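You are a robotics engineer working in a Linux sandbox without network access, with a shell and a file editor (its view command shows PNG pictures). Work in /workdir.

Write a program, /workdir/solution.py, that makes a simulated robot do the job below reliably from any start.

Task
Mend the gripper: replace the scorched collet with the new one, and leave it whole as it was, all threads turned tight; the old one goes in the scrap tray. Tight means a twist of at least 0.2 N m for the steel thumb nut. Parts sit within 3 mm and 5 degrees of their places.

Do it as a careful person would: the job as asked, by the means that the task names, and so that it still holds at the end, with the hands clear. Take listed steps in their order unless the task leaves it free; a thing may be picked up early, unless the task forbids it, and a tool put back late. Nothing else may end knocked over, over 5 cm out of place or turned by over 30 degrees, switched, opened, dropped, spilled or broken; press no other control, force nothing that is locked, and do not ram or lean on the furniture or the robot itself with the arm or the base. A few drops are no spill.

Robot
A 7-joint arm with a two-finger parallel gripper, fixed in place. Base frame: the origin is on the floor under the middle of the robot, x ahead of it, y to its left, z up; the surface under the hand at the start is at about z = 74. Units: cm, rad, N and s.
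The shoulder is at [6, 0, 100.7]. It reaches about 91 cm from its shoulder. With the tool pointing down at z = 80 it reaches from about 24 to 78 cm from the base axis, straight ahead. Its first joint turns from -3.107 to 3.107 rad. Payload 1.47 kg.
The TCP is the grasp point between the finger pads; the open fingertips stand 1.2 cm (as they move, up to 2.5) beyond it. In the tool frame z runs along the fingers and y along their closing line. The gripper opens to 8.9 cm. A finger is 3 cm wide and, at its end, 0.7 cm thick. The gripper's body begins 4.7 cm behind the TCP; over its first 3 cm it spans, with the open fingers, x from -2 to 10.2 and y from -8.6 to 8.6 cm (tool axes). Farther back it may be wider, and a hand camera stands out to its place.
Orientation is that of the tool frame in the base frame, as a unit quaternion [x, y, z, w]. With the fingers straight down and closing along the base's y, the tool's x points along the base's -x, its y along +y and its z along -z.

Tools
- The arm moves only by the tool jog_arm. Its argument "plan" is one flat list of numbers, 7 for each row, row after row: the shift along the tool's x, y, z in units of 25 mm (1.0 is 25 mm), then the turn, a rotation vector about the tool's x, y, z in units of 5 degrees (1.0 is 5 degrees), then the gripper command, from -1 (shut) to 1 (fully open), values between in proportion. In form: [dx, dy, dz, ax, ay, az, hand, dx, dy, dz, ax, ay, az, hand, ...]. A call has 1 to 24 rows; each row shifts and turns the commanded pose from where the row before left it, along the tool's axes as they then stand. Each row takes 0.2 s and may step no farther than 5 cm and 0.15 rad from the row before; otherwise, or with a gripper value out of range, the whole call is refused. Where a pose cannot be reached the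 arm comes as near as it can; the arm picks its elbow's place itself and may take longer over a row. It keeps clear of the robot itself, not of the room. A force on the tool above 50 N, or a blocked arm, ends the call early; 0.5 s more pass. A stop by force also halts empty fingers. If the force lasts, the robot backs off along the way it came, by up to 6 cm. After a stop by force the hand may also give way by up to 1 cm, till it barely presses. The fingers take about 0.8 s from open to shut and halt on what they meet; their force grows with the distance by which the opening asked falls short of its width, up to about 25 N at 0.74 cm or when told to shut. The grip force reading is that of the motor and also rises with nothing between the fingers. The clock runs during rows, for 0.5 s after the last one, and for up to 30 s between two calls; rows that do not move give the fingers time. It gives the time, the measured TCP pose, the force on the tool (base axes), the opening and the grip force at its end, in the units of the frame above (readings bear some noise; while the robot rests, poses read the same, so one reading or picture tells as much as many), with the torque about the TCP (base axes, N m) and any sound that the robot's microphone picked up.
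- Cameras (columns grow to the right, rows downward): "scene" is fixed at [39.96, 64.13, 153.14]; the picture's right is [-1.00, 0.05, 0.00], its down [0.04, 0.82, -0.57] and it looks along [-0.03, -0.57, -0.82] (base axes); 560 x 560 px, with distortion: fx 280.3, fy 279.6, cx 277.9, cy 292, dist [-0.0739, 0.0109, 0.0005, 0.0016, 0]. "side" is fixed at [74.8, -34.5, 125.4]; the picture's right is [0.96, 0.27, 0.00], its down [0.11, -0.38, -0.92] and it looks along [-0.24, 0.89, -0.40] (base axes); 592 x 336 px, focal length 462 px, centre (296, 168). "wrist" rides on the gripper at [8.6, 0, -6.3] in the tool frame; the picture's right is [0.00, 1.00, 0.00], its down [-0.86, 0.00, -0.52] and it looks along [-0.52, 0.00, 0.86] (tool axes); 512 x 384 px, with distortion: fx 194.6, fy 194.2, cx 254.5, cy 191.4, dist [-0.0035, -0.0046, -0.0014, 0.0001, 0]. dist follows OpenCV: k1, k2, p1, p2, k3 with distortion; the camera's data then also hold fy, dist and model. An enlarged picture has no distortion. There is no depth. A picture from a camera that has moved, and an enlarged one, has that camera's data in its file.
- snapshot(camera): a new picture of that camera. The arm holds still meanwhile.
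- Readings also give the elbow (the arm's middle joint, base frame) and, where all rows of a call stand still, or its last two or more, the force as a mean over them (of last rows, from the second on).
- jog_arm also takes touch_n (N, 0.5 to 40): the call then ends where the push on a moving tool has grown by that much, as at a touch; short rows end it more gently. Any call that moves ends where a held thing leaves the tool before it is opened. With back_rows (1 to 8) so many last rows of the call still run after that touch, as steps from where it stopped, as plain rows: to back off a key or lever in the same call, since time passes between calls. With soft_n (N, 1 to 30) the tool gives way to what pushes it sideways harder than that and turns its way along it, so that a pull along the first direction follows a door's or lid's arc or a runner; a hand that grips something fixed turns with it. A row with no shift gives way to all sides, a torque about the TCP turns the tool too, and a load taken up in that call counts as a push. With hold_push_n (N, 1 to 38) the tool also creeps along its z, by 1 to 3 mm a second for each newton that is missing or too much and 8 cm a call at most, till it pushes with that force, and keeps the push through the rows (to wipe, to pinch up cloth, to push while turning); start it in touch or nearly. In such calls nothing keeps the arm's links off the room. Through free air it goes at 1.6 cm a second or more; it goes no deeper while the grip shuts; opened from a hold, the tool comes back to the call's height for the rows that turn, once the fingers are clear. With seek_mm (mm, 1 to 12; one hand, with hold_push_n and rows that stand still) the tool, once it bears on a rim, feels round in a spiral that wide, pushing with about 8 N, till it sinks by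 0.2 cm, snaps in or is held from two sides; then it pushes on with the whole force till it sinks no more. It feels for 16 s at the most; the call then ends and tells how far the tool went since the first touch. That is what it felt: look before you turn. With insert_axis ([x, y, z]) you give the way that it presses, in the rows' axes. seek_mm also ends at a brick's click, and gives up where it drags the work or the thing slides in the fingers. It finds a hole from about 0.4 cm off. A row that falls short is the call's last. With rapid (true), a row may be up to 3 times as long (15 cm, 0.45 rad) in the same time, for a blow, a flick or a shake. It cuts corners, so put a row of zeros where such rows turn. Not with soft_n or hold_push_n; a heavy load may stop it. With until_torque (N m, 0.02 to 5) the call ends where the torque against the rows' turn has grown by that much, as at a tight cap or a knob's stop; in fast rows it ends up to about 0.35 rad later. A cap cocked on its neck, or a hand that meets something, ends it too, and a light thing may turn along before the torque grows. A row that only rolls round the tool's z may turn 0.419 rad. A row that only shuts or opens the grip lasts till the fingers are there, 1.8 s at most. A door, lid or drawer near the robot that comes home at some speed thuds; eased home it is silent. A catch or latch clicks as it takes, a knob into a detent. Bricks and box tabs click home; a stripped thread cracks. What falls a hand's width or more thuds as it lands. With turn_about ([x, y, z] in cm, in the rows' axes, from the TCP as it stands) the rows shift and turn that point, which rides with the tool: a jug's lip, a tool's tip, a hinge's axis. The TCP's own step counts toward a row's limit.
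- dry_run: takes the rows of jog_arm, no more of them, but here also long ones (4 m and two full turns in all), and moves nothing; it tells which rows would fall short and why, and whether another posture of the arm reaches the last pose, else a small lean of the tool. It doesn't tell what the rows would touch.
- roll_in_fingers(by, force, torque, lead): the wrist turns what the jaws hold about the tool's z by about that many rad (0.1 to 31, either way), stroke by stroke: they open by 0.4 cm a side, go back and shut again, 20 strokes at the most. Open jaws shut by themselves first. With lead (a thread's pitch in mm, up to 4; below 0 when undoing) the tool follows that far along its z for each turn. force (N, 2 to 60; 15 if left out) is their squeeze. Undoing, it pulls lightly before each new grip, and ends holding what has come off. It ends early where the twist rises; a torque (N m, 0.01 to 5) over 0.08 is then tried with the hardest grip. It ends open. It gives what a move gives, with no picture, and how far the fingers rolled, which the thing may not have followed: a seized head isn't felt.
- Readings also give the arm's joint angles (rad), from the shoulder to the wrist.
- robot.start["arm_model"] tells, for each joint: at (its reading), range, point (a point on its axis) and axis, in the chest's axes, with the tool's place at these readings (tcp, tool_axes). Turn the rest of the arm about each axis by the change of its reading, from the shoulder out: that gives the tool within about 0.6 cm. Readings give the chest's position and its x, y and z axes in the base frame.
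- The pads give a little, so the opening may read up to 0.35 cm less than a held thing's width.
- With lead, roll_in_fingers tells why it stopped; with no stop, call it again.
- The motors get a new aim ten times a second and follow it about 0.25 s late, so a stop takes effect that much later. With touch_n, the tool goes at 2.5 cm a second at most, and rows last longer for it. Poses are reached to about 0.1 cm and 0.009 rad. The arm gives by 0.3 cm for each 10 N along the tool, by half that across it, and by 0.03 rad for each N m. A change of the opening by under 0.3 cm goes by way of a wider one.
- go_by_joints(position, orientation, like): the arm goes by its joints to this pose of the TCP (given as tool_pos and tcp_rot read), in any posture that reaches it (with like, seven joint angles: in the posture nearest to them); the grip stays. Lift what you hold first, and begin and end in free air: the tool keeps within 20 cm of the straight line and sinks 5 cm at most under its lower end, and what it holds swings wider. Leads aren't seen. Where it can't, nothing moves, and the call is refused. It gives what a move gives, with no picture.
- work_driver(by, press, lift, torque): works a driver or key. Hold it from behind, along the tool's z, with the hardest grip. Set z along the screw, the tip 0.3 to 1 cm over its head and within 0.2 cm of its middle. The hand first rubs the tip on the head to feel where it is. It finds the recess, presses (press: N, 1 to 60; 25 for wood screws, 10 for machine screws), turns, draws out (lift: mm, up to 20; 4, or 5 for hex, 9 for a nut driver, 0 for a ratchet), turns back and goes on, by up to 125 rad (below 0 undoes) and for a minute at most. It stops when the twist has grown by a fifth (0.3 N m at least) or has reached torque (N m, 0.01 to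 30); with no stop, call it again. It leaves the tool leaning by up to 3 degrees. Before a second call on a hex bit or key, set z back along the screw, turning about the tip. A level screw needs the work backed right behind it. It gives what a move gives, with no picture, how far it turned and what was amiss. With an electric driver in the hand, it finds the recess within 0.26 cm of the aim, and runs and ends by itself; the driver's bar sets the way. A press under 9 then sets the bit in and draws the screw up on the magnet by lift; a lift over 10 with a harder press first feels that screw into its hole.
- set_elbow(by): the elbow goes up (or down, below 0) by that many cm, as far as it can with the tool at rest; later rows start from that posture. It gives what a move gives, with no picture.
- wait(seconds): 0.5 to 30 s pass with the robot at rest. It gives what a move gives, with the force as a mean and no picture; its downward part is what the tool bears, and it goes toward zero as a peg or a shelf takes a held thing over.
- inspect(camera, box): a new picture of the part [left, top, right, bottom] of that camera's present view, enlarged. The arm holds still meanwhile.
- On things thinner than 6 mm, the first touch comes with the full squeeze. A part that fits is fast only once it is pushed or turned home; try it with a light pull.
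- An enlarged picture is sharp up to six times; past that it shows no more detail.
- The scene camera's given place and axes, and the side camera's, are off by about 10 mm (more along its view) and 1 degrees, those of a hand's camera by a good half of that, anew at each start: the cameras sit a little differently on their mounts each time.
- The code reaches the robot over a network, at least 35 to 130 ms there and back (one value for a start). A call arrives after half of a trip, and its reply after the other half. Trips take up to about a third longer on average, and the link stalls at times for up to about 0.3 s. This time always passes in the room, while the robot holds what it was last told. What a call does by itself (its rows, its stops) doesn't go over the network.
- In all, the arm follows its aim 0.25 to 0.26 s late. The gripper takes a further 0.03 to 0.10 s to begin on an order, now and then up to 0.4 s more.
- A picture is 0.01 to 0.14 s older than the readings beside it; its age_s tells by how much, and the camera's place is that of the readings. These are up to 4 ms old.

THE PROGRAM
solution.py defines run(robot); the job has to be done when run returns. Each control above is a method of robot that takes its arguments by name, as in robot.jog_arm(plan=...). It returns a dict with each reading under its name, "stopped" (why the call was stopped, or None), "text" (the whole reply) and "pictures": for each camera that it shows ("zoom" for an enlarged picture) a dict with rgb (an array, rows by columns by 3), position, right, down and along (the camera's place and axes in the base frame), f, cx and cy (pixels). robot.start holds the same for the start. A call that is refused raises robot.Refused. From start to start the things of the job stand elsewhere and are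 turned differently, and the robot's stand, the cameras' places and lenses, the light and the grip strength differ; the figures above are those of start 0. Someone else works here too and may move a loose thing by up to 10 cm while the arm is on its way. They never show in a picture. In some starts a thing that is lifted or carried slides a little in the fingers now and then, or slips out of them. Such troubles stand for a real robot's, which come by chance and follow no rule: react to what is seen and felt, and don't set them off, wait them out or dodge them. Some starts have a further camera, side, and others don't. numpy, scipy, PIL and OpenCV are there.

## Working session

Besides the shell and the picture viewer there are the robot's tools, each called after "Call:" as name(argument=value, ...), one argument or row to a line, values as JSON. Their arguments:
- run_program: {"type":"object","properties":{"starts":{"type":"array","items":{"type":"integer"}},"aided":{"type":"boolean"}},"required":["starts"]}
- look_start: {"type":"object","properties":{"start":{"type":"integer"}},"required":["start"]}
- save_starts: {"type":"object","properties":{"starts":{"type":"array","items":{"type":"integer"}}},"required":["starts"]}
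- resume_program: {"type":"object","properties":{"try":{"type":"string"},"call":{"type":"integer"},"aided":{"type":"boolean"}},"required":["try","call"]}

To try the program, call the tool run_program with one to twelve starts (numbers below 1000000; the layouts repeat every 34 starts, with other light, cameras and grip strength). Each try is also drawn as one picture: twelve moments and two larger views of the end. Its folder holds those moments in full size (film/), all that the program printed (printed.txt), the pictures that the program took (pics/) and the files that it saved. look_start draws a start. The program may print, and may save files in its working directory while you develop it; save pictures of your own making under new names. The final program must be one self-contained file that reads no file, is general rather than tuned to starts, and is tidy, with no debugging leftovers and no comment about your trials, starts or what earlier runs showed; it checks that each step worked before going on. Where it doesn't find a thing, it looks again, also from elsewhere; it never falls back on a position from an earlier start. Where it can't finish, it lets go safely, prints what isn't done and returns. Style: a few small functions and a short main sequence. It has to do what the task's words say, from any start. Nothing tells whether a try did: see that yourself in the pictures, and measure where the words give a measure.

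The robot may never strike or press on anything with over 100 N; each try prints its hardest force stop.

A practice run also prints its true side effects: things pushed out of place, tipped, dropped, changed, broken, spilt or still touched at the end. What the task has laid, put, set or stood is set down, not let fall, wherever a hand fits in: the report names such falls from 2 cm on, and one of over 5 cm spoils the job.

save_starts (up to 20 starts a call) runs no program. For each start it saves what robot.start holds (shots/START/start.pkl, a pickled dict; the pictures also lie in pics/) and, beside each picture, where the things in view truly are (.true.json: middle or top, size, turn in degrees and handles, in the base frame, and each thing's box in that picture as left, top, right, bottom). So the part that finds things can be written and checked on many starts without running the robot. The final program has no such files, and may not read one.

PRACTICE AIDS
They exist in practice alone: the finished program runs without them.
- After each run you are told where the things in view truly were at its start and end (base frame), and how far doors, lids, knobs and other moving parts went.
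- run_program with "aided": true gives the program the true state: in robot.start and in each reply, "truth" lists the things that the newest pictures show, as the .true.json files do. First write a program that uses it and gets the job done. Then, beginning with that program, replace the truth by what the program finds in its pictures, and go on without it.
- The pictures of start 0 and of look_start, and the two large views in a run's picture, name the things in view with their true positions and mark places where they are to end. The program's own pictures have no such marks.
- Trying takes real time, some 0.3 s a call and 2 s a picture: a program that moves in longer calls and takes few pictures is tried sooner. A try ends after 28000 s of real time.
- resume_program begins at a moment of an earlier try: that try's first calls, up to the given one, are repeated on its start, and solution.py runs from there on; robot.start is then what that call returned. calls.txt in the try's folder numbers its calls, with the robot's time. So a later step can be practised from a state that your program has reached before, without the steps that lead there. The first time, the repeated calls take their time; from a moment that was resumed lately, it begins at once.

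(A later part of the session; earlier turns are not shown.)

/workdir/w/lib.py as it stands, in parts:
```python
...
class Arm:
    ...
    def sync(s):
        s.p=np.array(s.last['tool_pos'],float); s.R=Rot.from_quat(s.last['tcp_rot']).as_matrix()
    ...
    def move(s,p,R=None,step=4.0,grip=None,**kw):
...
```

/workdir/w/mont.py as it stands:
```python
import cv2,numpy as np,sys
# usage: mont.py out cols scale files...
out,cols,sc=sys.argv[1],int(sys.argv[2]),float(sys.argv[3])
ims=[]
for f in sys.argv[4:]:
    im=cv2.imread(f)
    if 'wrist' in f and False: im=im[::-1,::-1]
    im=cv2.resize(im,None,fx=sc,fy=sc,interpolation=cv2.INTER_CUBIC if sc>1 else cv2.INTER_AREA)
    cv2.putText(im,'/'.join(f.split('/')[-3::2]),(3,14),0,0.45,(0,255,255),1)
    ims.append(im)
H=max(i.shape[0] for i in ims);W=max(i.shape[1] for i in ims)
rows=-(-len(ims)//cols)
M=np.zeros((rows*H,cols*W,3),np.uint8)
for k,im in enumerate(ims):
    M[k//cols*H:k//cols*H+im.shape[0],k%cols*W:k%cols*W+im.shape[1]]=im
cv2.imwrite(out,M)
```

```bash
cd /workdir; D=$(ls -d runs/*|tail -1); cat $D/printed.txt | cut -c1-420; ls $D/pics/*.png
```

```text
t: 4.5
tool_pos: [63.98, 28.54, 100.06]
tcp_rot: [0.923, -0.384, -0.001, 0.0]
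contact_force: [0.0, -0.3, 0.8]
torque: [0.01, -0.01, 0.01]
gripper_width: 8.87
grasp_force: 0.1
joint angles: [0.464, 0.663, -0.014, 1.011, 0.01, 1.468, 1.241]
elbow: [25.9, 9.95, 120.71]
chest position: [0.0, 0.0, 100.69]
chest axes: [[1.0, 0.0, 0.0], [0.0, 1.0, 0.0], [0.0, 0.0, 1.0]]
zero {'stopped': None, 't': 5.3, 'tool_pos': [64.02, 28.6, 100.01], 'tcp_rot': [0.924, -0.383, -0.001, 0.0], 'contact_force': [0.3, 0.4, -0.3], 'mean force': [-0.17, 0.18, -0.06], 'torque': [-0.02, 0.02, -0.03], 'gripper_width': 8.87, 'grasp_force': 0.1, 'joint angles': [0.466, 0.667, -0.014, 1.005, 0.01, 1.47, 1.241], 'elbow': [25.88, 9.95, 120.72], "joints allow a turn about the tool's z of": [1.92, -4.538]}
zero {'stopped': None, 't': 6.0, 'tool_pos': [64.02, 28.61, 100.01], 'tcp_rot': [0.924, -0.383, -0.001, 0.0], 'contact_force': [-1.0, 0.1, -0.1], 'mean force': [-0.17, 0.12, -0.08], 'torque': [0.05, 0.04, -0.01], 'gripper_width': 8.87, 'grasp_force': 0.0, 'joint angles': [0.466, 0.667, -0.014, 1.005, 0.01, 1.47, 1.241], 'elbow': [25.88, 9.95, 120.72], "joints allow a turn about the tool's z of": [1.92, -4.538]}
zero {'stopped': None, 't': 6.8, 'tool_pos': [64.02, 28.61, 100.01], 'tcp_rot': [0.924, -0.383, -0.001, 0.0], 'contact_force': [0.9, -0.3, 0.5], 'mean force': [-0.15, -0.44, 0.09], 'torque': [0.0, -0.01, 0.02], 'gripper_width': 8.87, 'grasp_force': 0.0, 'joint angles': [0.466, 0.667, -0.014, 1.005, 0.01, 1.47, 1.241], 'elbow': [25.88, 9.95, 120.72], "joints allow a turn about the tool's z of": [1.92, -4.538]}
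mv {'stopped': None, 't': 7.8, 'tool_pos': [63.98, 28.66, 95.92], 'tcp_rot': [0.925, -0.38, 0.002, 0.001], 'contact_force': [-1.7, -0.5, -0.7], 'torque': [0.05, -0.04, -0.02], 'gripper_width': 8.87, 'grasp_force': 0.1, 'joint angles': [0.469, 0.653, -0.014, 1.147, 0.007, 1.342, 1.236], 'elbow': [25.47, 9.73, 120.83], "joints allow a turn about the tool's z of": [1.92, -4.538]}
mv {'stopped': None, 't': 8.6, 'tool_pos': [64.04, 28.69, 96.05], 'tcp_rot': [0.923, -0.385, 0.001, -0.001], 'contact_force': [-0.6, 0.5, 0.1], 'torque': [0.03, -0.03, 0.01], 'gripper_width': 8.87, 'grasp_force': 0.1, 'joint angles': [0.469, 0.653, -0.016, 1.143, 0.009, 1.344, 1.244], 'elbow': [25.47, 9.73, 120.83], "joints allow a turn about the tool's z of": [1.92, -4.538]}
mv {'stopped': None, 't': 9.4, 'tool_pos': [64.04, 28.57, 95.96], 'tcp_rot': [0.925, -0.381, -0.003, 0.001], 'contact_force': [-0.1, -0.1, -0.5], 'torque': [-0.01, 0.01, 0.0], 'gripper_width': 8.87, 'grasp_force': 0.1, 'joint angles': [0.464, 0.66, -0.014, 1.133, 0.012, 1.356, 1.234], 'elbow': [25.61, 9.67, 120.49], "joints allow a turn about the tool's z of": [1.92, -4.538]}
0.2mm {'stopped': None, 't': 10.1, 'tool_pos': [64.01, 28.44, 95.99], 'tcp_rot': [0.925, -0.381, -0.003, 0.001], 'contact_force': [-0.2, 0.0, 0.6], 'torque': [0.01, -0.01, 0.02], 'gripper_width': 8.87, 'grasp_force': 0.1, 'joint angles': [0.464, 0.656, -0.014, 1.136, 0.012, 1.354, 1.232], 'elbow': [25.75, 9.74, 120.83], "joints allow a turn about the tool's z of": [1.92, -4.538]}
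0.2mm {'stopped': None, 't': 10.9, 'tool_pos': [64.0, 28.45, 95.98], 'tcp_rot': [0.925, -0.381, -0.003, 0.001], 'contact_force': [0.1, -0.1, -0.4], 'torque': [0.0, -0.02, -0.02], 'gripper_width': 8.87, 'grasp_force': 0.0, 'joint angles': [0.464, 0.656, -0.014, 1.136, 0.012, 1.354, 1.232], 'elbow': [25.75, 9.74, 120.83], "joints allow a turn about the tool's z of": [1.92, -4.538]}
0.2mm {'stopped': None, 't': 11.6, 'tool_pos': [64.0, 28.45, 95.98], 'tcp_rot': [0.925, -0.381, -0.003, 0.001], 'contact_force': [-0.3, -0.5, -0.3], 'torque': [-0.03, 0.0, 0.02], 'gripper_width': 8.87, 'grasp_force': 0.1, 'joint angles': [0.464, 0.656, -0.014, 1.136, 0.012, 1.354, 1.232], 'elbow': [25.75, 9.74, 120.83], "joints allow a turn about the tool's z of": [1.92, -4.538]}
0.2mm {'stopped': None, 't': 12.4, 'tool_pos': [64.0, 28.45, 95.98], 'tcp_rot': [0.925, -0.381, -0.003, 0.001], 'contact_force': [0.5, -0.7, -0.1], 'torque': [0.01, 0.01, 0.0], 'gripper_width': 8.87, 'grasp_force': 0.0, 'joint angles': [0.464, 0.656, -0.014, 1.136, 0.012, 1.354, 1.232], 'elbow': [25.75, 9.74, 120.83], "joints allow a turn about the tool's z of": [1.92, -4.538]}
 {'stopped': None, 't': 14.9, 'tool_pos': [63.93, 36.42, 98.6], 'tcp_rot': [0.989, 0.15, 0.001, -0.001], 'contact_force': [0.2, 0.3, -0.5], 'torque': [-0.03, 0.01, 0.0], 'gripper_width': 8.87, 'grasp_force': 0.1, 'joint angles': [0.541, 1.089, 0.127, 0.307, -0.113, 1.745, 0.279], 'elbow': [29.97, 15.16, 109.65], 'out of reach, approached as far as the arm can': 'row 10 (row 10: the arm is stretched; short by 1.1 cm a
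 {'stopped': None, 't': 18.2, 'tool_pos': [63.92, 39.77, 96.1], 'tcp_rot': [0.708, 0.295, 0.593, -0.246], 'contact_force': [-0.2, -0.3, 0.2], 'torque': [-0.02, -0.01, 0.0], 'gripper_width': 8.87, 'grasp_force': 0.1, 'joint angles': [0.124, 0.747, 0.456, 1.986, -0.325, -0.866, -0.152], 'elbow': [29.21, 5.15, 119.22], "joints allow a turn about the tool's z of": [5.411, -5.236]}
254.15840898887092 156.51964475049584
 {'stopped': None, 't': 23.2, 'tool_pos': [63.96, 28.77, 99.92], 'tcp_rot': [0.924, -0.383, 0.0, -0.001], 'contact_force': [0.3, 0.8, -0.1], 'torque': [-0.01, -0.02, 0.0], 'gripper_width': 8.87, 'grasp_force': 0.1, 'joint angles': [0.942, 0.857, -0.998, 0.979, 0.691, 1.595, 0.955], 'elbow': [23.69, 16.95, 117.77], "joints allow a turn about the tool's z of": [2.094, -4.189]}
 {'stopped': None, 't': 25.5, 'tool_pos': [70.49, 22.15, 89.97], 'tcp_rot': [0.924, -0.383, 0.002, -0.001], 'contact_force': [-0.4, 0.1, -0.2], 'torque': [0.0, 0.03, -0.01], 'gripper_width': 4.42, 'grasp_force': 0.1, 'joint angles': [0.761, 1.035, -0.949, 0.953, 0.782, 1.454, 0.815], 'elbow': [28.21, 15.31, 113.07], "joints allow a turn about the tool's z of": [2.269, -4.014]}
 {'stopped': None, 't': 26.2, 'tool_pos': [70.12, 22.38, 89.99], 'tcp_rot': [0.924, -0.383, -0.003, 0.001], 'contact_force': [-0.2, -0.1, -0.4], 'torque': [-0.03, 0.0, 0.01], 'gripper_width': 4.42, 'grasp_force': 0.0, 'joint angles': [0.764, 1.031, -0.946, 0.956, 0.778, 1.463, 0.82], 'elbow': [28.21, 15.24, 113.13], "joints allow a turn about the tool's z of": [2.269, -4.014]}
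 {'stopped': None, 't': 28.4, 'tool_pos': [70.1, 22.55, 86.53], 'tcp_rot': [0.924, -0.383, 0.0, -0.001], 'contact_force': [-0.3, -0.6, 0.1], 'torque': [-0.02, 0.03, 0.02], 'gripper_width': 4.42, 'grasp_force': 0.0, 'joint angles': [0.796, 1.051, -0.93, 1.037, 0.789, 1.374, 0.801], 'elbow': [27.89, 16.48, 112.35], "joints allow a turn about the tool's z of": [2.269, -4.189]}
[([57.8, 34.9, 84.5], -45.0, 0), ([70.2, 22.4, 84.5], -45.0, 0)]
t: 53.2
tool_pos: [70.24, 22.4, 86.69]
tcp_rot: [0.382, 0.924, -0.001, 0.004]
contact_force: [0.5, -0.3, 0.9]
mean force: [-0.11, -0.34, 0.09]
torque: [0.01, 0.01, 0.01]
gripper_width: 4.12
grasp_force: 0.1
joint angles: [0.412, 0.855, -0.131, 1.075, 0.101, 1.211, -2.066]
elbow: [29.36, 9.54, 116.0]
chest position: [0.0, 0.0, 100.69]
chest axes: [[1.0, 0.0, 0.0], [0.0, 1.0, 0.0], [0.0, 0.0, 1.0]]
fingers rolled: -6.283
strokes: 3
[([57.8, 34.9, 84.5], -45.0, 0), ([70.2, 22.4, 84.6], -45.0, 0)]
t: 85.3
tool_pos: [70.18, 22.41, 86.79]
tcp_rot: [0.383, 0.924, 0.001, 0.004]
contact_force: [0.0, -1.1, 0.2]
mean force: [0.11, 0.12, 0.08]
torque: [0.02, -0.01, -0.02]
gripper_width: 4.12
grasp_force: 0.1
joint angles: [0.264, 0.85, 0.127, 1.084, -0.106, 1.206, -1.972]
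elbow: [30.5, 7.58, 116.14]
chest position: [0.0, 0.0, 100.69]
chest axes: [[1.0, 0.0, 0.0], [0.0, 1.0, 0.0], [0.0, 0.0, 1.0]]
fingers rolled: -6.283
strokes: 3
[([57.8, 34.9, 84.5], -45.0, 0), ([70.2, 22.4, 84.7], -45.0, 0)]
t: 117.5
tool_pos: [70.2, 22.39, 86.93]
tcp_rot: [0.385, 0.923, 0.004, 0.002]
contact_force: [-0.2, 0.1, -0.9]
mean force: [-0.05, -0.09, -0.09]
torque: [0.03, -0.01, 0.01]
gripper_width: 4.12
grasp_force: 0.0
joint angles: [0.187, 0.859, 0.26, 1.08, -0.206, 1.216, -1.923]
elbow: [30.75, 6.24, 116.05]
chest position: [0.0, 0.0, 100.69]
chest axes: [[1.0, 0.0, 0.0], [0.0, 1.0, 0.0], [0.0, 0.0, 1.0]]
fingers rolled: -6.283
strokes: 3
[([57.8, 34.9, 84.5], -45.0, 0), ([70.2, 22.4, 84.8], -46.0, 0)]
t: 149.3
tool_pos: [70.18, 22.42, 87.05]
tcp_rot: [0.384, 0.923, 0.005, 0.002]
contact_force: [0.3, 0.2, 0.1]
mean force: [-0.04, 0.15, 0.0]
torque: [-0.02, 0.02, 0.0]
gripper_width: 4.12
grasp_force: 0.0
joint angles: [0.15, 0.864, 0.325, 1.08, -0.257, 1.223, -1.901]
elbow: [30.99, 5.61, 115.83]
chest position: [0.0, 0.0, 100.69]
chest axes: [[1.0, 0.0, 0.0], [0.0, 1.0, 0.0], [0.0, 0.0, 1.0]]
fingers rolled: -6.283
strokes: 3
[([57.8, 34.9, 84.5], -45.0, 0), ([70.2, 22.4, 84.9], -47.0, 0)]
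runs/004_start0/pics/000_scene.png
runs/004_start0/pics/000_side.png
runs/004_start0/pics/000_wrist.png
runs/004_start0/pics/017_wrist.png
runs/004_start0/pics/018_zoom.png
runs/004_start0/pics/019_zoom.png
runs/004_start0/pics/020_zoom.png
runs/004_start0/pics/021_zoom.png
runs/004_start0/pics/027_wrist.png
runs/004_start0/pics/028_zoom.png
runs/004_start0/pics/031_zoom.png
runs/004_start0/pics/034_zoom.png
runs/004_start0/pics/037_zoom.png
runs/004_start0/pics/040_zoom.png
```

```bash
cd /workdir; P=runs/004_start0/pics; python3 - <<'E'
import cv2,numpy as np
P='runs/004_start0/pics/'
I=[cv2.imread(P+f'0{k}_zoom.png') for k in (18,19,20,21)]
M=np.vstack([np.hstack([I[0],I[2]]),np.hstack([I[1],I[3]])])[::-1,::-1]
cv2.imwrite('w/m.png',cv2.resize(M,None,fx=1.6,fy=1.6,interpolation=cv2.INTER_CUBIC))
E
python3 w/mont.py w/m2.png 3 1 $P/027_wrist.png $P/028_zoom.png $P/040_zoom.png
```

```text
(no output)
```

View /workdir/w/m.png

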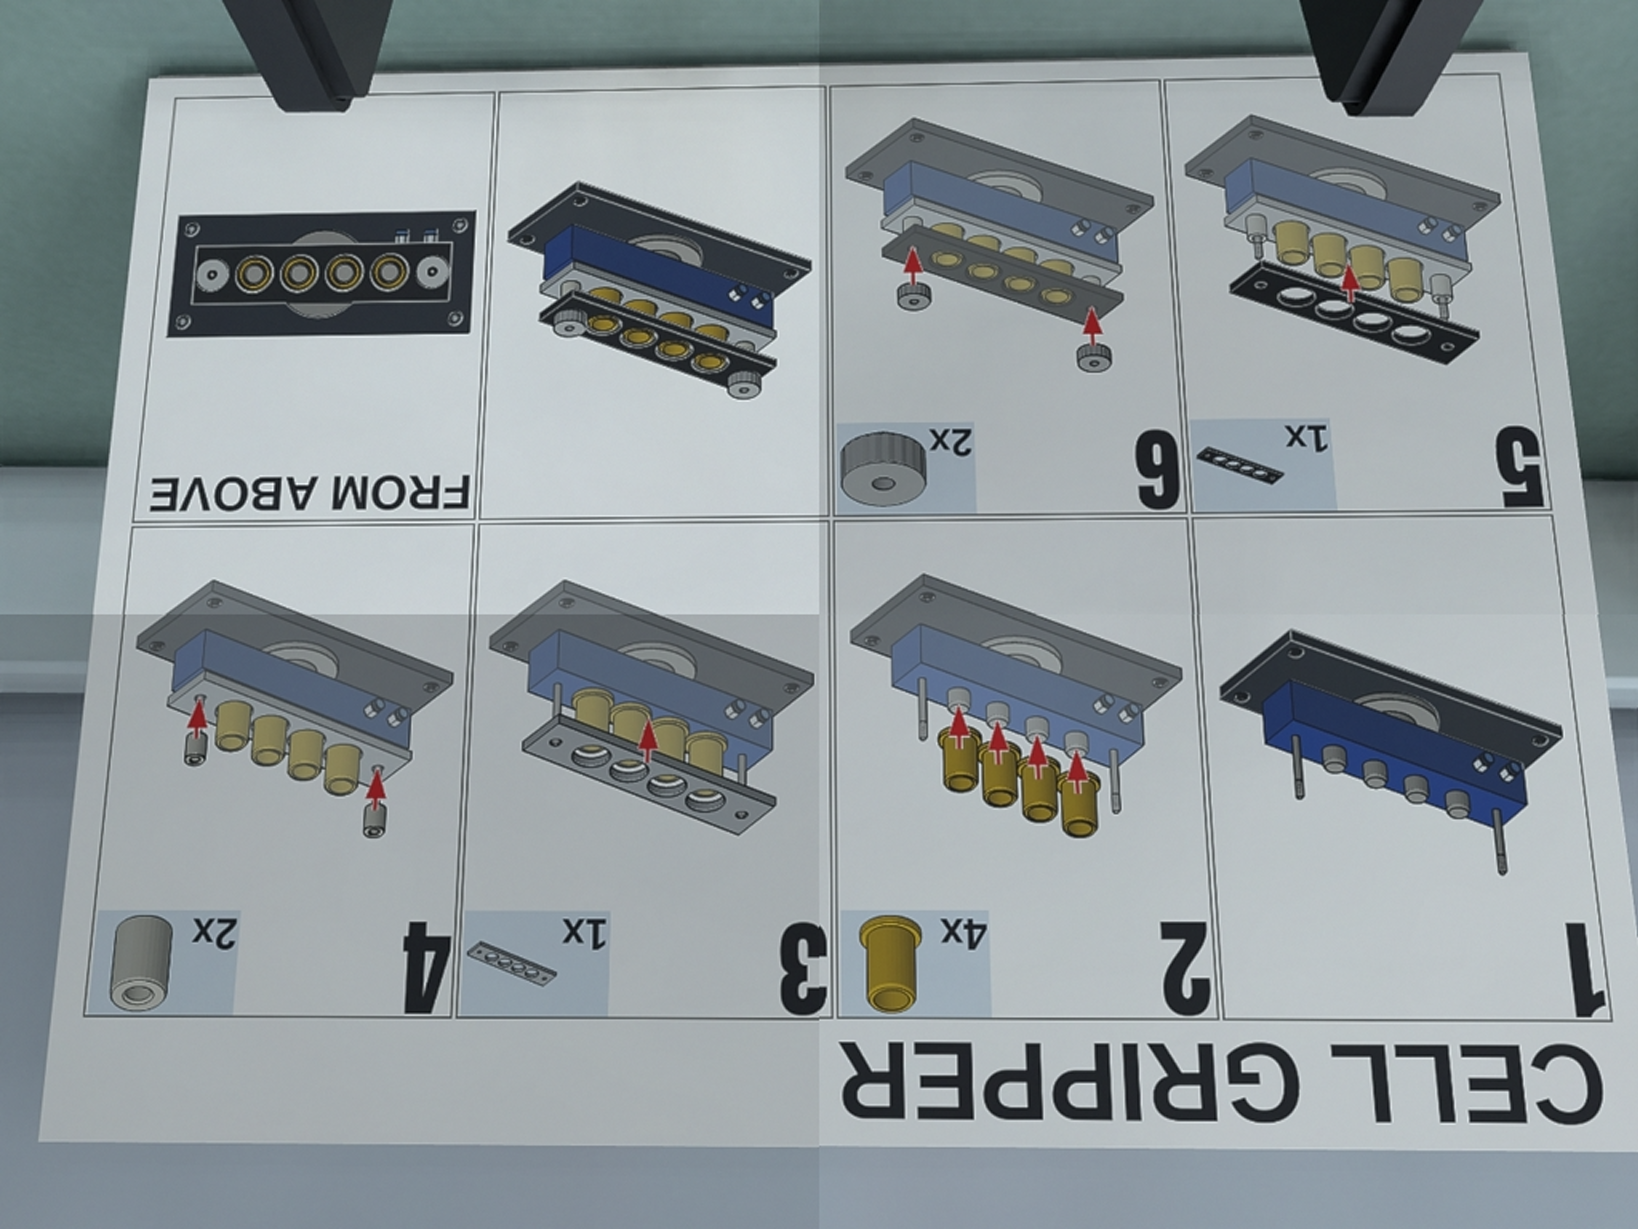

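View /workdir/w/m2.png

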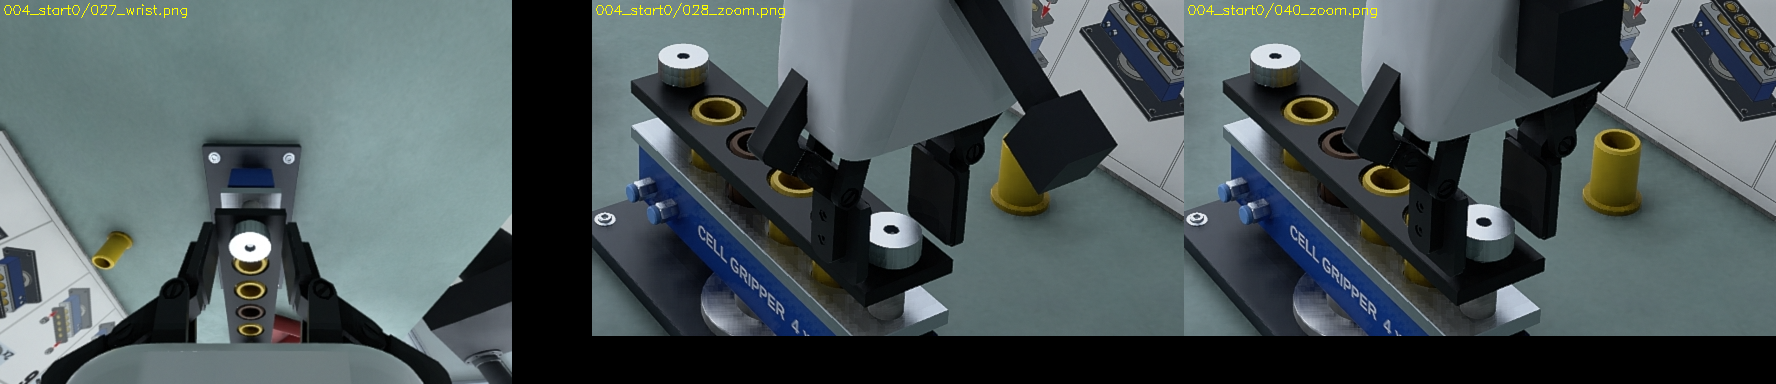

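```bash
cd /workdir; tail -3 runs/004_start0/calls.txt; cat >> w/lib.py <<'E'
def show(r,tag=''):
    R=Rot.from_quat(r['tcp_rot']).as_matrix()
    ex={k:v for k,v in r.items() if k not in('text','pictures','truth','chest position','chest axes','t','tool_pos','tcp_rot','contact_force','torque','gripper_width','grasp_force','joint angles','elbow',"joints allow a turn about the tool's z of",'mean force') and v}
    print(tag,r['t'],r['tool_pos'],'yaw %.1f tilt %.1f %.1f'%(np.degrees(np.arctan2(R[1,0],R[0,0])),np.degrees(R[0,2]),np.degrees(R[1,2])),'F',r.get('mean force',r['contact_force']),'w',r['gripper_width'],r['grasp_force'],ex or '')
def tr(r,name):
    return [(t['centre'],t['yaw'],t['tilt']) for t in r.get('truth',[]) if name in t['name'] and 'centre' in t]
E
cat w/lib.py > solution.py; cat >> solution.py <<'E'
def run(robot):
    a=Arm(robot)
    for i in range(3):
        r=robot.roll_in_fingers(by=-31,lead=-1); show(r,'roll')
        if r['gripper_width']<3: break
    r=robot.inspect(camera='side',box=[300,200,440,300]); print(tr(r,'nut'))
    a.last=r; a.sync(); a.grip=-1
    r=a.move(a.p+[0,0,4]); show(r)
    r=robot.inspect(camera='side',box=[300,200,440,300]); print(tr(r,'nut'))
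    r=robot.inspect(camera='wrist',box=[192,170,320,290])
    rng=np.random.default_rng(0)
    R=a.R
    for sz in (0.05,0.1,0.2,0.5,2):
        for k in range(4):
            d=rng.normal(size=2); d=np.r_[d/np.linalg.norm(d)*sz,0]
            p0=a.p.copy()
            r=robot.jog_arm(plan=[*(a.R.T@d/2.5),0,0,0,-1]); p1=np.array(r['tool_pos'])
            r=robot.wait(seconds=1); a.last=r;a.sync()
            print(sz,d.round(2),(p1-p0-d).round(2),(a.p-p0-d).round(2),np.degrees(Rot.from_matrix(R.T@a.R).as_rotvec()).round(2))
E
```

```text
30 117.5 s inspect
31 149.3 s roll_in_fingers
32 149.4 s inspect
```

Call:
resume_program(
  try="runs/004_start0",
  call=32,
  aided=true,
)

```text
start 0: the program crashed; ended at 241 s after 3 calls; force stops 0; side effects: cg nut2 is still touched; picture: runs/005_start0/film.png
truly, at the start (base frame, cm): collet middle [60.2, 32.5, 81.8], turned -45.0 degrees; new collet middle [75.6, 43.0, 76.0], turned -157.0 degrees; collet middle [65.3, 27.4, 81.8], turned -45.0 degrees; collet middle [67.8, 24.8, 81.8], turned -45.0 degrees; silver keeper plate middle [64.0, 28.6, 80.6], turned -45.0 degrees; black stripper plate middle [64.0, 28.6, 83.4], turned -45.0 degrees; white spacer middle [70.2, 22.4, 82.0], turned -45.0 degrees; steel thumb nut middle [57.8, 34.9, 84.5], turned -45.0 degrees; steel thumb nut middle [70.2, 22.4, 84.5], turned -45.0 degrees; scorched collet middle [62.7, 29.9, 81.8], turned -45.0 degrees; scrap top [42.1, 46.1, 74.4], turned -74.0 degrees; scrap tray middle [42.1, 46.1, 75.5], turned -74.0 degrees
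truly, at the end (base frame, cm): collet middle [60.2, 32.5, 81.8], turned -45.0 degrees; new collet middle [75.6, 43.0, 76.0], turned -157.0 degrees; collet middle [65.3, 27.4, 81.8], turned -45.0 degrees; collet middle [67.8, 24.8, 81.8], turned -45.0 degrees; silver keeper plate middle [64.0, 28.6, 80.6], turned -45.0 degrees; black stripper plate middle [64.0, 28.6, 83.4], turned -45.0 degrees; white spacer middle [70.2, 22.4, 82.0], turned -45.0 degrees; steel thumb nut middle [57.8, 34.9, 84.5], turned -45.0 degrees; steel thumb nut middle [70.2, 22.4, 85.6], turned -156.0 degrees; scorched collet middle [62.7, 29.9, 81.8], turned -45.0 degrees; scrap top [42.1, 46.1, 74.4], turned -74.0 degrees; leaflet middle [82.3, 58.2, 87.3], turned -43.0 degrees; scrap tray middle [42.1, 46.1, 75.5], turned -74.0 degrees
roll 233.1 [70.11, 22.4, 87.14] yaw 28.1 tilt 1.6 0.4 F [0.13, -0.16, 0.11] w 4.01 0.0 {'fingers rolled': -14.905, 'strokes': 7}
roll 241.4 [70.14, 22.44, 87.69] yaw -171.6 tilt 1.4 0.2 F [-0.3, 0.5, -0.9] w 2.59 25.2 {'stopped': 'it has come off its thread and is still held', 'fingers rolled': -2.793, 'strokes': 2}
[([57.8, 34.9, 84.5], -45.0, 0), ([70.2, 22.4, 85.6], -156.0, 3)]
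Traceback (most recent call last):
  File "solution.py", line 45, in run
    a.last=r; a.sync(); a.grip=-1
              ~~~~~~^^
  File "solution.py", line 14, in sync
    s.p=np.array(s.last['tool_pos'],float); s.R=Rot.from_quat(s.last['tcp_rot']).as_matrix()
                 ~~~~~~^^^^^^^^^^^^
KeyError: 'tool_pos'
```

```bash
cd /workdir; cat runs/005_start0/calls.txt | tail -4; cat w/lib.py > solution.py; cat >> solution.py <<'E'
def run(robot):
    a=Arm(robot); a.grip=-1
    r=a.move(a.p+[0,0,4]); show(r)
    r=robot.inspect(camera='side',box=[300,200,440,300]); print(tr(r,'nut'))
    r=robot.inspect(camera='wrist',box=[192,170,320,290])
    rng=np.random.default_rng(0)
    R=a.R
    for sz in (0.05,0.1,0.2,0.5,2):
        for k in range(4):
            d=rng.normal(size=2); d=np.r_[d/np.linalg.norm(d)*sz,0]
            p0=a.p.copy()
            r=robot.jog_arm(plan=[*(a.R.T@d/2.5),0,0,0,-1]); p1=np.array(r['tool_pos'])
            r=robot.wait(seconds=1); a.last=r;a.sync()
            print(sz,d.round(2),(p1-p0-d).round(2),(a.p-p0-d).round(2),np.degrees(Rot.from_matrix(R.T@a.R).as_rotvec()).round(2))
E

```

```text
32 147.9 s inspect
33 233.1 s roll_in_fingers
34 241.4 s roll_in_fingers
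35 241.5 s inspect
```

Call:
resume_program(
  try="runs/005_start0",
  call=34,
  aided=true,
)

```text
start 0: the program ran to its end; ended at 291 s after 43 calls; force stops 0; side effects: cg nut2 is still touched; picture: runs/006_start0/film.png
truly, at the start (base frame, cm): collet middle [60.2, 32.5, 81.8], turned -45.0 degrees; new collet middle [75.6, 43.0, 76.0], turned -157.0 degrees; collet middle [65.3, 27.4, 81.8], turned -45.0 degrees; collet middle [67.8, 24.8, 81.8], turned -45.0 degrees; silver keeper plate middle [64.0, 28.6, 80.6], turned -45.0 degrees; black stripper plate middle [64.0, 28.6, 83.4], turned -45.0 degrees; white spacer middle [70.2, 22.4, 82.0], turned -45.0 degrees; steel thumb nut middle [57.8, 34.9, 84.5], turned -45.0 degrees; steel thumb nut middle [70.2, 22.4, 84.5], turned -45.0 degrees; scorched collet middle [62.7, 29.9, 81.8], turned -45.0 degrees; scrap top [42.1, 46.1, 74.4], turned -74.0 degrees; scrap tray middle [42.1, 46.1, 75.5], turned -74.0 degrees
truly, at the end (base frame, cm): collet middle [60.2, 32.5, 81.8], turned -45.0 degrees; new collet middle [75.6, 43.0, 76.0], turned -157.0 degrees; collet middle [65.3, 27.4, 81.8], turned -45.0 degrees; collet middle [67.8, 24.8, 81.8], turned -45.0 degrees; silver keeper plate middle [64.0, 28.6, 80.6], turned -45.0 degrees; black stripper plate middle [64.0, 28.6, 83.4], turned -45.0 degrees; white spacer middle [70.2, 22.4, 82.0], turned -45.0 degrees; steel thumb nut middle [57.8, 34.9, 84.5], turned -45.0 degrees; steel thumb nut middle [68.2, 27.5, 89.6], turned -156.0 degrees; scorched collet middle [62.7, 29.9, 81.8], turned -45.0 degrees; scrap top [42.1, 46.1, 74.4], turned -74.0 degrees; leaflet middle [82.3, 58.2, 87.3], turned -43.0 degrees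; scrap tray middle [42.1, 46.1, 75.5], turned -74.0 degrees
 243.0 [70.09, 22.54, 91.44] yaw -171.7 tilt 1.5 0.5 F [0.4, -0.2, -1.1] w 2.61 25.2 
[([57.8, 34.9, 84.5], -45.0, 0), ([70.1, 22.5, 89.4], -156.0, 3)]
0.05 [ 0.03 -0.04  0.  ] [ 0.06 -0.    0.25] [ 0.06 -0.02  0.24] [0. 0. 0.]
0.05 [0.05 0.01 0.  ] [-0.05  0.    0.  ] [-0.05  0.    0.  ] [0. 0. 0.]
0.05 [-0.04  0.03  0.  ] [ 0.05 -0.04  0.  ] [ 0.05 -0.04  0.  ] [0. 0. 0.]
0.05 [0.04 0.03 0.  ] [-0.05 -0.02  0.  ] [-0.05 -0.02  0.  ] [0. 0. 0.]
0.1 [-0.05 -0.09  0.  ] [ 0.04 -0.02  0.07] [ 0.04 -0.02  0.05] [0. 0. 0.]
0.1 [-0.1   0.01  0.  ] [-0.02  0.03 -0.01] [-0.    0.02  0.01] [0. 0. 0.]
0.1 [-0.1  -0.01  0.  ] [-0.02 -0.   -0.03] [-0.02 -0.   -0.03] [0. 0. 0.]
0.1 [-0.09 -0.05  0.  ] [ 0.03 -0.02  0.06] [0.02 0.   0.03] [0. 0. 0.]
0.2 [-0.17 -0.1   0.  ] [ 0.03 -0.04 -0.03] [ 0.01 -0.04 -0.05] [0. 0. 0.]
0.2 [0.07 0.19 0.  ] [0.02 0.03 0.05] [0.01 0.05 0.02] [0. 0. 0.]
0.2 [-0.02  0.2   0.  ] [ 0.02 -0.08  0.01] [ 0.02 -0.07  0.  ] [0. 0. 0.]
0.2 [-0.18  0.09  0.  ] [-0.02  0.04  0.02] [-0.01  0.03 -0.01] [0. 0. 0.]
0.5 [0.5  0.05 0.  ] [-0.01 -0.05  0.05] [-0.04 -0.02  0.03] [0. 0. 0.]
0.5 [-0.31 -0.39  0.  ] [ 0.04  0.06 -0.08] [ 0.05  0.05 -0.05] [0. 0. 0.]
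0.5 [-0.45  0.22  0.  ] [-0.08 -0.09  0.03] [-0.07 -0.07  0.03] [0. 0. 0.]
0.5 [-0.49 -0.1   0.  ] [-0.01  0.02  0.06] [-0.02  0.02  0.01] [0. 0. 0.]
2 [-0.56  1.92  0.  ] [ 0.   -0.03  0.  ] [ 0.   -0.03  0.01] [-0.11 -0.01  0.  ]
2 [1.03 1.71 0.  ] [-0.02 -0.06 -0.08] [-0.02 -0.07 -0.05] [0. 0. 0.]
2 [-1.96 -0.39  0.  ] [-0.1   0.02 -0.16] [-0.06  0.07 -0.08] [0. 0. 0.]
2 [0.93 1.77 0.  ] [-0.02  0.02 -0.04] [-0.01  0.02 -0.01] [0. 0. 0.]
```

```bash
cd /workdir; D=$(ls -d runs/*|tail -1); python3 w/mont.py w/m.png 2 1.3 $D/pics/*zoom.png
```

```text
(no output)
```

View /workdir/w/m.png

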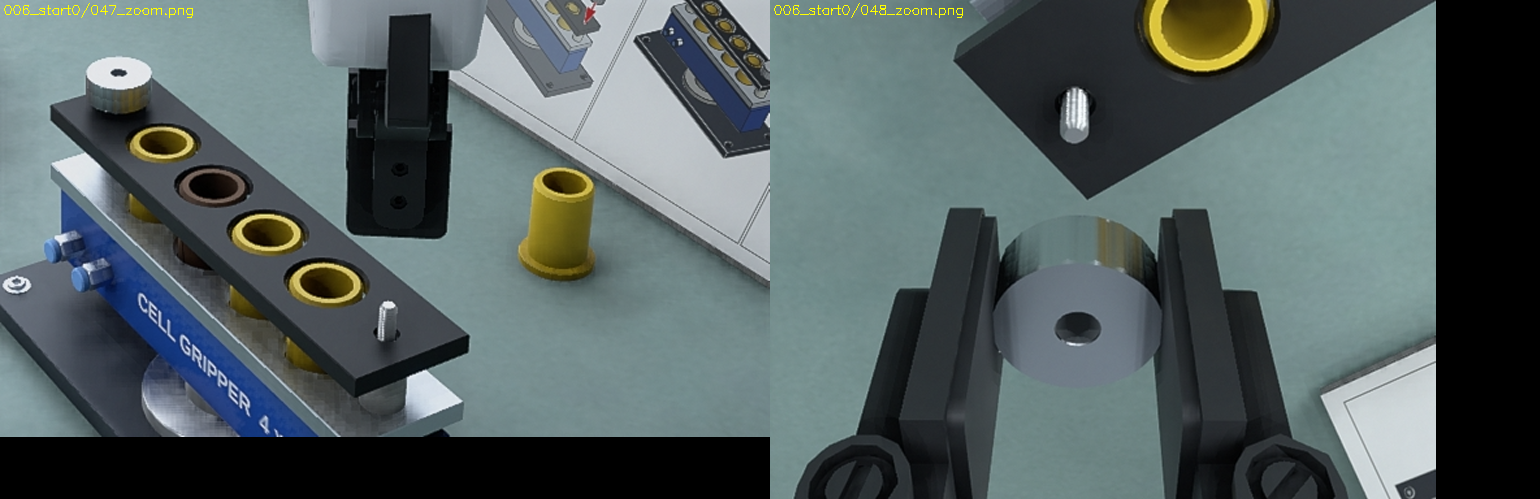

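```bash
cd /workdir; cat > w/lib.py <<'E'
import numpy as np, cv2, pickle
from scipy.spatial.transform import Rotation as Rot
SHOULDER=np.array([6,0,100.7]); UP=np.array([0,0,1.])
def tool_rot(yaw,pitch=0.):
    return Rot.from_euler('ZYX',[yaw,pitch,np.pi]).as_matrix()
def wrap(a): return (a+np.pi)%(2*np.pi)-np.pi
def azimuth(p): return np.arctan2(p[1]-SHOULDER[1],p[0]-SHOULDER[0])
def tip(w): return np.sqrt(5.5**2-(w/2-.89)**2)-3.0
def reach_left(p,R):
    d=p-24.7*R[:,2]-SHOULDER
    ax=d@R[:,2]
    return 64.9-np.hypot(ax,np.sqrt(d@d-ax*ax)-7.6)
def show(r,tag=''):
    R=Rot.from_quat(r['tcp_rot']).as_matrix()
    ex={k:v for k,v in r.items() if k not in('text','pictures','truth','chest position','chest axes','t','tool_pos','tcp_rot','contact_force','torque','gripper_width','grasp_force','joint angles','elbow',"joints allow a turn about the tool's z of",'mean force') and v}
    print(tag,r['t'],r['tool_pos'],'yaw %.1f tilt %.1f %.1f'%(np.degrees(np.arctan2(R[1,0],R[0,0])),np.degrees(R[0,2]),np.degrees(R[1,2])),'F',r.get('mean force',r['contact_force']),'Tz',r['torque'][2],'w',r['gripper_width'],r['grasp_force'],'q',r['joint angles'][2],r['joint angles'][6],ex or '')
class Arm:
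    def __init__(s,robot):
        s.r=robot; s.grip=1.0 if robot.start['gripper_width']>6 else -1.; s.take(robot.start); s.sync()
    def take(s,r):
        s.last=r; s.p=np.array(r['tool_pos'],float); s.R=Rot.from_quat(r['tcp_rot']).as_matrix(); s.w=r['gripper_width']
    def sync(s): s.cp,s.cR=s.p.copy(),s.R.copy()
    @property
    def yaw(s):
        az=azimuth(s.p); return az+wrap(np.arctan2(s.R[0,1],-s.R[1,1])-az)
    @property
    def pitch(s): return np.arctan2(-s.R[2,0],-s.R[2,2])
    def send(s,poses,tag='',**kw):
        for i in range(0,len(poses),24):
            plan=[]
            for p,R,g in poses[i:i+24]:
                plan+=[*(s.cR.T@(p-s.cp)/2.5),*(Rot.from_matrix(s.cR.T@R).as_rotvec(degrees=True)/5),g]
                s.cp,s.cR,s.grip=p,R,g
            r=s.r.jog_arm(plan=[float(round(v,5)) for v in plan],**kw); s.take(r)
            show(r,'  %s err %s'%(tag,(s.p-s.cp).round(2)))
            if r['stopped'] or any('out of reach' in k for k in r):
                s.sync(); return False
        return True
    def line(s,p,yaw=None,pitch=None,step=3.,rest=1,**kw):
        p=np.array(p,float)
        y0=s.yaw; y0=y0+wrap(np.arctan2(s.cR[0,1],-s.cR[1,1])-y0); t0=np.arctan2(-s.cR[2,0],-s.cR[2,2])
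        yaw=y0 if yaw is None else azimuth(p)+wrap(yaw-azimuth(p)); pitch=t0 if pitch is None else pitch
        n=int(max(1,np.ceil(np.linalg.norm(p-s.cp)/step),np.ceil(np.hypot(yaw-y0,pitch-t0)/0.12)))
        P=[(s.cp+(p-s.cp)*k,tool_rot(y0+(yaw-y0)*k,t0+(pitch-t0)*k),s.grip) for k in np.arange(1,n+1)/n]
        return s.send(P+P[-1:]*rest,**kw)
    def exact(s,p,yaw=None,pitch=None,tol=0.05):
        p=np.array(p,float)
        s.line(p,yaw,pitch,rest=2)
        for i in range(3):
            e=p-s.p
            if np.linalg.norm(e[:2])<tol: break
            s.send([(s.cp+e,s.cR,s.grip)]*2,tag='corr')
    def jaws(s,w):
        g=-1. if w<=0 else min(1.,w/8.87*2-1)
        s.send([(s.cp,s.cR,g)]*2,tag='jaws')
    def spin(s,by,rise=0.,rate=0.4,**kw):
        n=int(np.ceil(abs(by)/rate))
        return s.send([(s.cp+UP*rise*k,s.cR@Rot.from_rotvec([0,0,by*k]).as_matrix(),s.grip) for k in np.arange(1,n+1)/n],tag='spin',**kw)
E
cat > w/aided.py <<'E'
SHOTS=[]
def shot(a,tag,box=None):
    r=a.r.inspect(camera='wrist',box=box) if box else a.r.snapshot(camera='wrist')
    pic=list(r['pictures'].values())[0]
    SHOTS.append(dict(tag=tag,pic=pic,p=a.p.copy(),R=a.R.copy(),w=a.w,truth=r.get('truth')))
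    return r.get('truth',[])
def near(T,name,p):
    c=[t for t in T if t['name']==name]
    return min(c,key=lambda t:np.linalg.norm(np.array(t['centre'][:2])-p[:2])) if c else None
PART={'steel thumb nut':(2.7,1.5,.15),'black stripper plate':(4.8,.8,.1),'silver keeper plate':(4.8,.8,.1),'white spacer':(1.6,2.,.3),'scorched collet':(2.6,4,1.3),'new collet':(2.6,4,1.3)}
HAND=[160,150,352,294]
def over(a,p,yaw,pitch=0.,z=89.5):
    if a.cp[2]<z-.5: a.line([*a.cp[:2],z],rest=0)
    a.line([*p[:2],z],yaw,pitch,step=4)
def grasp(a,name,foot,yaw):
    w,h,lift=PART[name]
    over(a,foot,yaw); a.jaws(w+1.6)
    g=foot+UP*(lift+tip(w))
    a.line(g+UP*min(h+.5,2.),yaw,0)
    a.exact(g,yaw,0); a.jaws(0)
    shot(a,'gripped '+name,HAND if w<4 else None)
def lift(a,name):
    ok=a.line([*a.cp[:2],89.5],step=1.,touch_n=8)
    T=shot(a,'lifted '+name,HAND if PART[name][0]<4 else None); t=near(T,name,a.p)
    print('LIFT',name,ok,a.w,t and (a.R.T@(t['centre']-a.p)).round(2),t and (t['yaw'],t['tilt']))
    if a.w<1: raise RuntimeError('lost')
def put(a,name,foot,yaw,top=None):
    w,h,lift=PART[name]
    over(a,foot,yaw)
    T=shot(a,'carried '+name,HAND if w<4 else None); t=near(T,name,a.p)
    if a.w<1: raise RuntimeError('lost')
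    off=np.array(t['centre'])-a.p-UP*h/2
    print('CARRY',name,a.w,(a.R.T@(t['centre']-a.p)).round(2),t['yaw'],t['tilt'])
    g=foot-off
    if top:
        a.exact(g+UP*(top-foot[2]+.3),yaw,0)
        if not a.line(a.cp-UP*.9,step=.15,touch_n=4): print('BLOCKED',a.p-g)
    if a.cp[2]>g[2]+.5: a.line(g+UP*.4,touch_n=5 if top else 20,step=2,rest=0)
    a.line(g-UP*.4,step=.1,touch_n=3)
    print('PUT',name,(a.p-g).round(2))
def release(a,name):
    a.jaws(PART[name][0]+1.6); a.line([*a.cp[:2],89.5],rest=0)
def look(a,p,yaw,tag,h=14):
    R=tool_rot(yaw); a.line([*a.cp[:2],89.5],rest=0); a.grip=1.
    q=p-R[:,0]*6+UP*h
    a.line(q,yaw,0,rest=2); return shot(a,tag)
def unscrew(a,stud):
    az=azimuth(stud); over(a,stud,az-2.55); a.jaws(4.2)
    a.exact(stud+UP*(.15+tip(2.7)),az-2.55,0)
    for k in range(14):
        a.jaws(0); a.spin(-5.1,.081)
        if k>=7:
            z=a.cp.copy()
            if a.line(a.cp+UP*.9,step=.15,touch_n=5): return
            a.line(z)
        a.jaws(4.); a.spin(5.1)
def screw(a,stud):
    az=azimuth(stud)
    for k in range(14):
        done=not a.spin(5.1,-.081,until_torque=.12)
        if done:
            a.spin(.6,0,rate=.04,until_torque=.3)
            a.send([(a.cp,a.cR,a.grip)]*3)
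            print('TIGHT',k,near(shot(a,'tight'),'steel thumb nut',stud)); return
        a.jaws(4.); a.spin(-5.1); a.jaws(0)
def job(robot):
    a=Arm(robot); T=robot.start['truth']
    t=near(T,'black stripper plate',a.p); c=np.array([*t['centre'][:2],0.]); yaw=np.radians(t['yaw'])
    u=np.array([np.cos(yaw),np.sin(yaw),0]); n=np.cross(UP,u); az=azimuth(c); rad=np.array([np.cos(az),np.sin(az),0])
    old=np.array([*near(T,'scorched collet',c)['centre'][:2],79.8])
    R=tool_rot(az,.3); p=np.array([6,0,108])+rad*42
    a.take(robot.go_by_joints(position=list(p),orientation=list(Rot.from_matrix(R).as_quat()),like=[az,.2,0,1.2,0,1.2,0])); a.sync(); a.line(p,az,.3,rest=2)
    T=T+shot(a,'over')
    new=np.array(near(T,'new collet',c)['centre']); tray=near(T,'scrap tray',c); print('NEW',new,'TRAY',tray)
    for y,pt,back in ((az,0,9),(az+1.57,-.2,8),(az-1.57,-.2,8),(az-2.6,-.35,5)):
        R=tool_rot(y,pt); p=c+UP*83.8-R@np.array([3,0,12.])-rad*(back-5)
        a.line(p,y,pt,rest=3); shot(a,'cal',[96,20,416,260])
    cand=[c+u*x+n*y for x,y in((-12,-20),(-5,-20),(5,-20),(12,-20),(19,-20),(19,-12),(19,-4))]
    small=[q+UP*74 for q in cand if np.linalg.norm((q-new)[:2])>7][:4]
    first=(new-c)@n<-3
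    if first:
        q=new-UP*2; T=look(a,q,az,'new'); q=np.array(near(T,'new collet',c)['centre'])-UP*2
        grasp(a,'new collet',q,yaw+np.pi/2+np.pi*0 if False else yaw); lift(a,'new collet'); put(a,'new collet',c+u*22+n*3+UP*74,yaw); release(a,'new collet')
        small=[q+UP*74 for q in cand][:4]
    studs=[c-u*8.8,c+u*8.8]
    P=[]
    for i in(0,1):
        unscrew(a,studs[i]+UP*83.8); lift(a,'steel thumb nut'); put(a,'steel thumb nut',small[3*i],yaw); release(a,'steel thumb nut')
    look(a,c+UP*80,yaw,'nonuts')
    sb=c-n*11-u*11.5+UP*74; sk=c-n*11+u*11.5+UP*74
    sb=c-n*11-u*6+UP*74; sk=c-n*11+u*17+UP*74
    for name,src,dst in(('black stripper plate',c+UP*83,sb),('white spacer',studs[0]+UP*81,small[1]),('white spacer',studs[1]+UP*81,small[2]),('silver keeper plate',c+UP*80.2,sk),('scorched collet',old,np.array([*tray['centre'][:2],74.4]))):
        grasp(a,name,src,yaw); lift(a,name); put(a,name,dst,yaw); release(a,name)
        if name!='white spacer': look(a,c+UP*80,yaw,'without '+name)
    a.line(np.array([6,0,108])+rad*42,az,.3,rest=2); T=shot(a,'over2')
    q=np.array(near(T,'new collet',c)['centre'])-UP*2
    if reach_left(q+UP*8,tool_rot(az))<1:
        an=azimuth(q)
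        for pt in np.arange(-.1,-1,-.1):
            R=tool_rot(an,pt); g=q+UP*2.8-R[:,2]*1.7
            if min(reach_left(g,R),reach_left(g+UP*5,R))>1.5: break
        print('PITCH',pt)
        a.line(g+UP*6-R[:,2]*4,an,pt); shot(a,'newfar'); a.line(g+UP*4,an,pt);a.exact(g,an,pt); a.jaws(0); shot(a,'gripped tilted',HAND)
        a.line(g+UP*3); d=c+u*22+n*3+UP*74; a.line([*(g+d-q)[:2],90]); a.line(g+d-q+UP*.4); a.line(g+d-q-UP*.4,step=.1,touch_n=3); a.jaws(5); a.line(a.cp+UP*8); q=d
    for name,src,dst,top in(('new collet',q,old,81.3),('silver keeper plate',sk,c+UP*80.2,85.1),('white spacer',small[1],studs[0]+UP*81,85.1),('white spacer',small[2],studs[1]+UP*81,85.1),('black stripper plate',sb,c+UP*83,85.1)):
        t=near(look(a,src,yaw,'find '+name),name,src); print('FOUND',t,src)
        y=yaw+wrap(2*(np.radians(t['yaw'])-yaw))/2 if 'plate' in name else yaw
        grasp(a,name,np.array([*t['centre'][:2],74.]),y); lift(a,name); put(a,name,dst,yaw,top); release(a,name)
        look(a,c+UP*80,yaw,'with '+name)
    for i in(0,1):
        name='steel thumb nut'; t=near(look(a,small[3*i],yaw,'find '+name),name,small[3*i])
        grasp(a,name,np.array([*t['centre'][:2],74.]),yaw); lift(a,name); put(a,name,studs[i]+UP*84.4,azimuth(studs[i])+2.55,85.1)
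        screw(a,studs[i]); release(a,name)
    look(a,c+UP*80,yaw,'end')
def run(robot):
    try: job(robot)
    finally: pickle.dump(SHOTS,open('shots_%d.pkl'%int(robot.start['tool_pos'][0]*100),'wb'))
E
cat w/lib.py w/aided.py > solution.py; python3 -c "
exec(open('w/lib.py').read())
print(tool_rot(.3,-.4).round(2), tool_rot(0)); print(reach_left(np.array([63.93,36.42,98.6]),tool_rot(0)))
R=tool_rot(.3,-.4);print(np.arctan2(R[0,1],-R[1,1]),np.arctan2(-R[2,0],-R[2,2]))"
```

```text
[[ 0.88  0.3   0.37]
 [ 0.27 -0.96  0.12]
 [ 0.39  0.   -0.92]] [[ 1.0000000e+00  0.0000000e+00  0.0000000e+00]
 [ 0.0000000e+00 -1.0000000e+00 -1.2246468e-16]
 [ 0.0000000e+00  1.2246468e-16 -1.0000000e+00]]
0.009895337791292036
0.3 -0.39999999999999997
```

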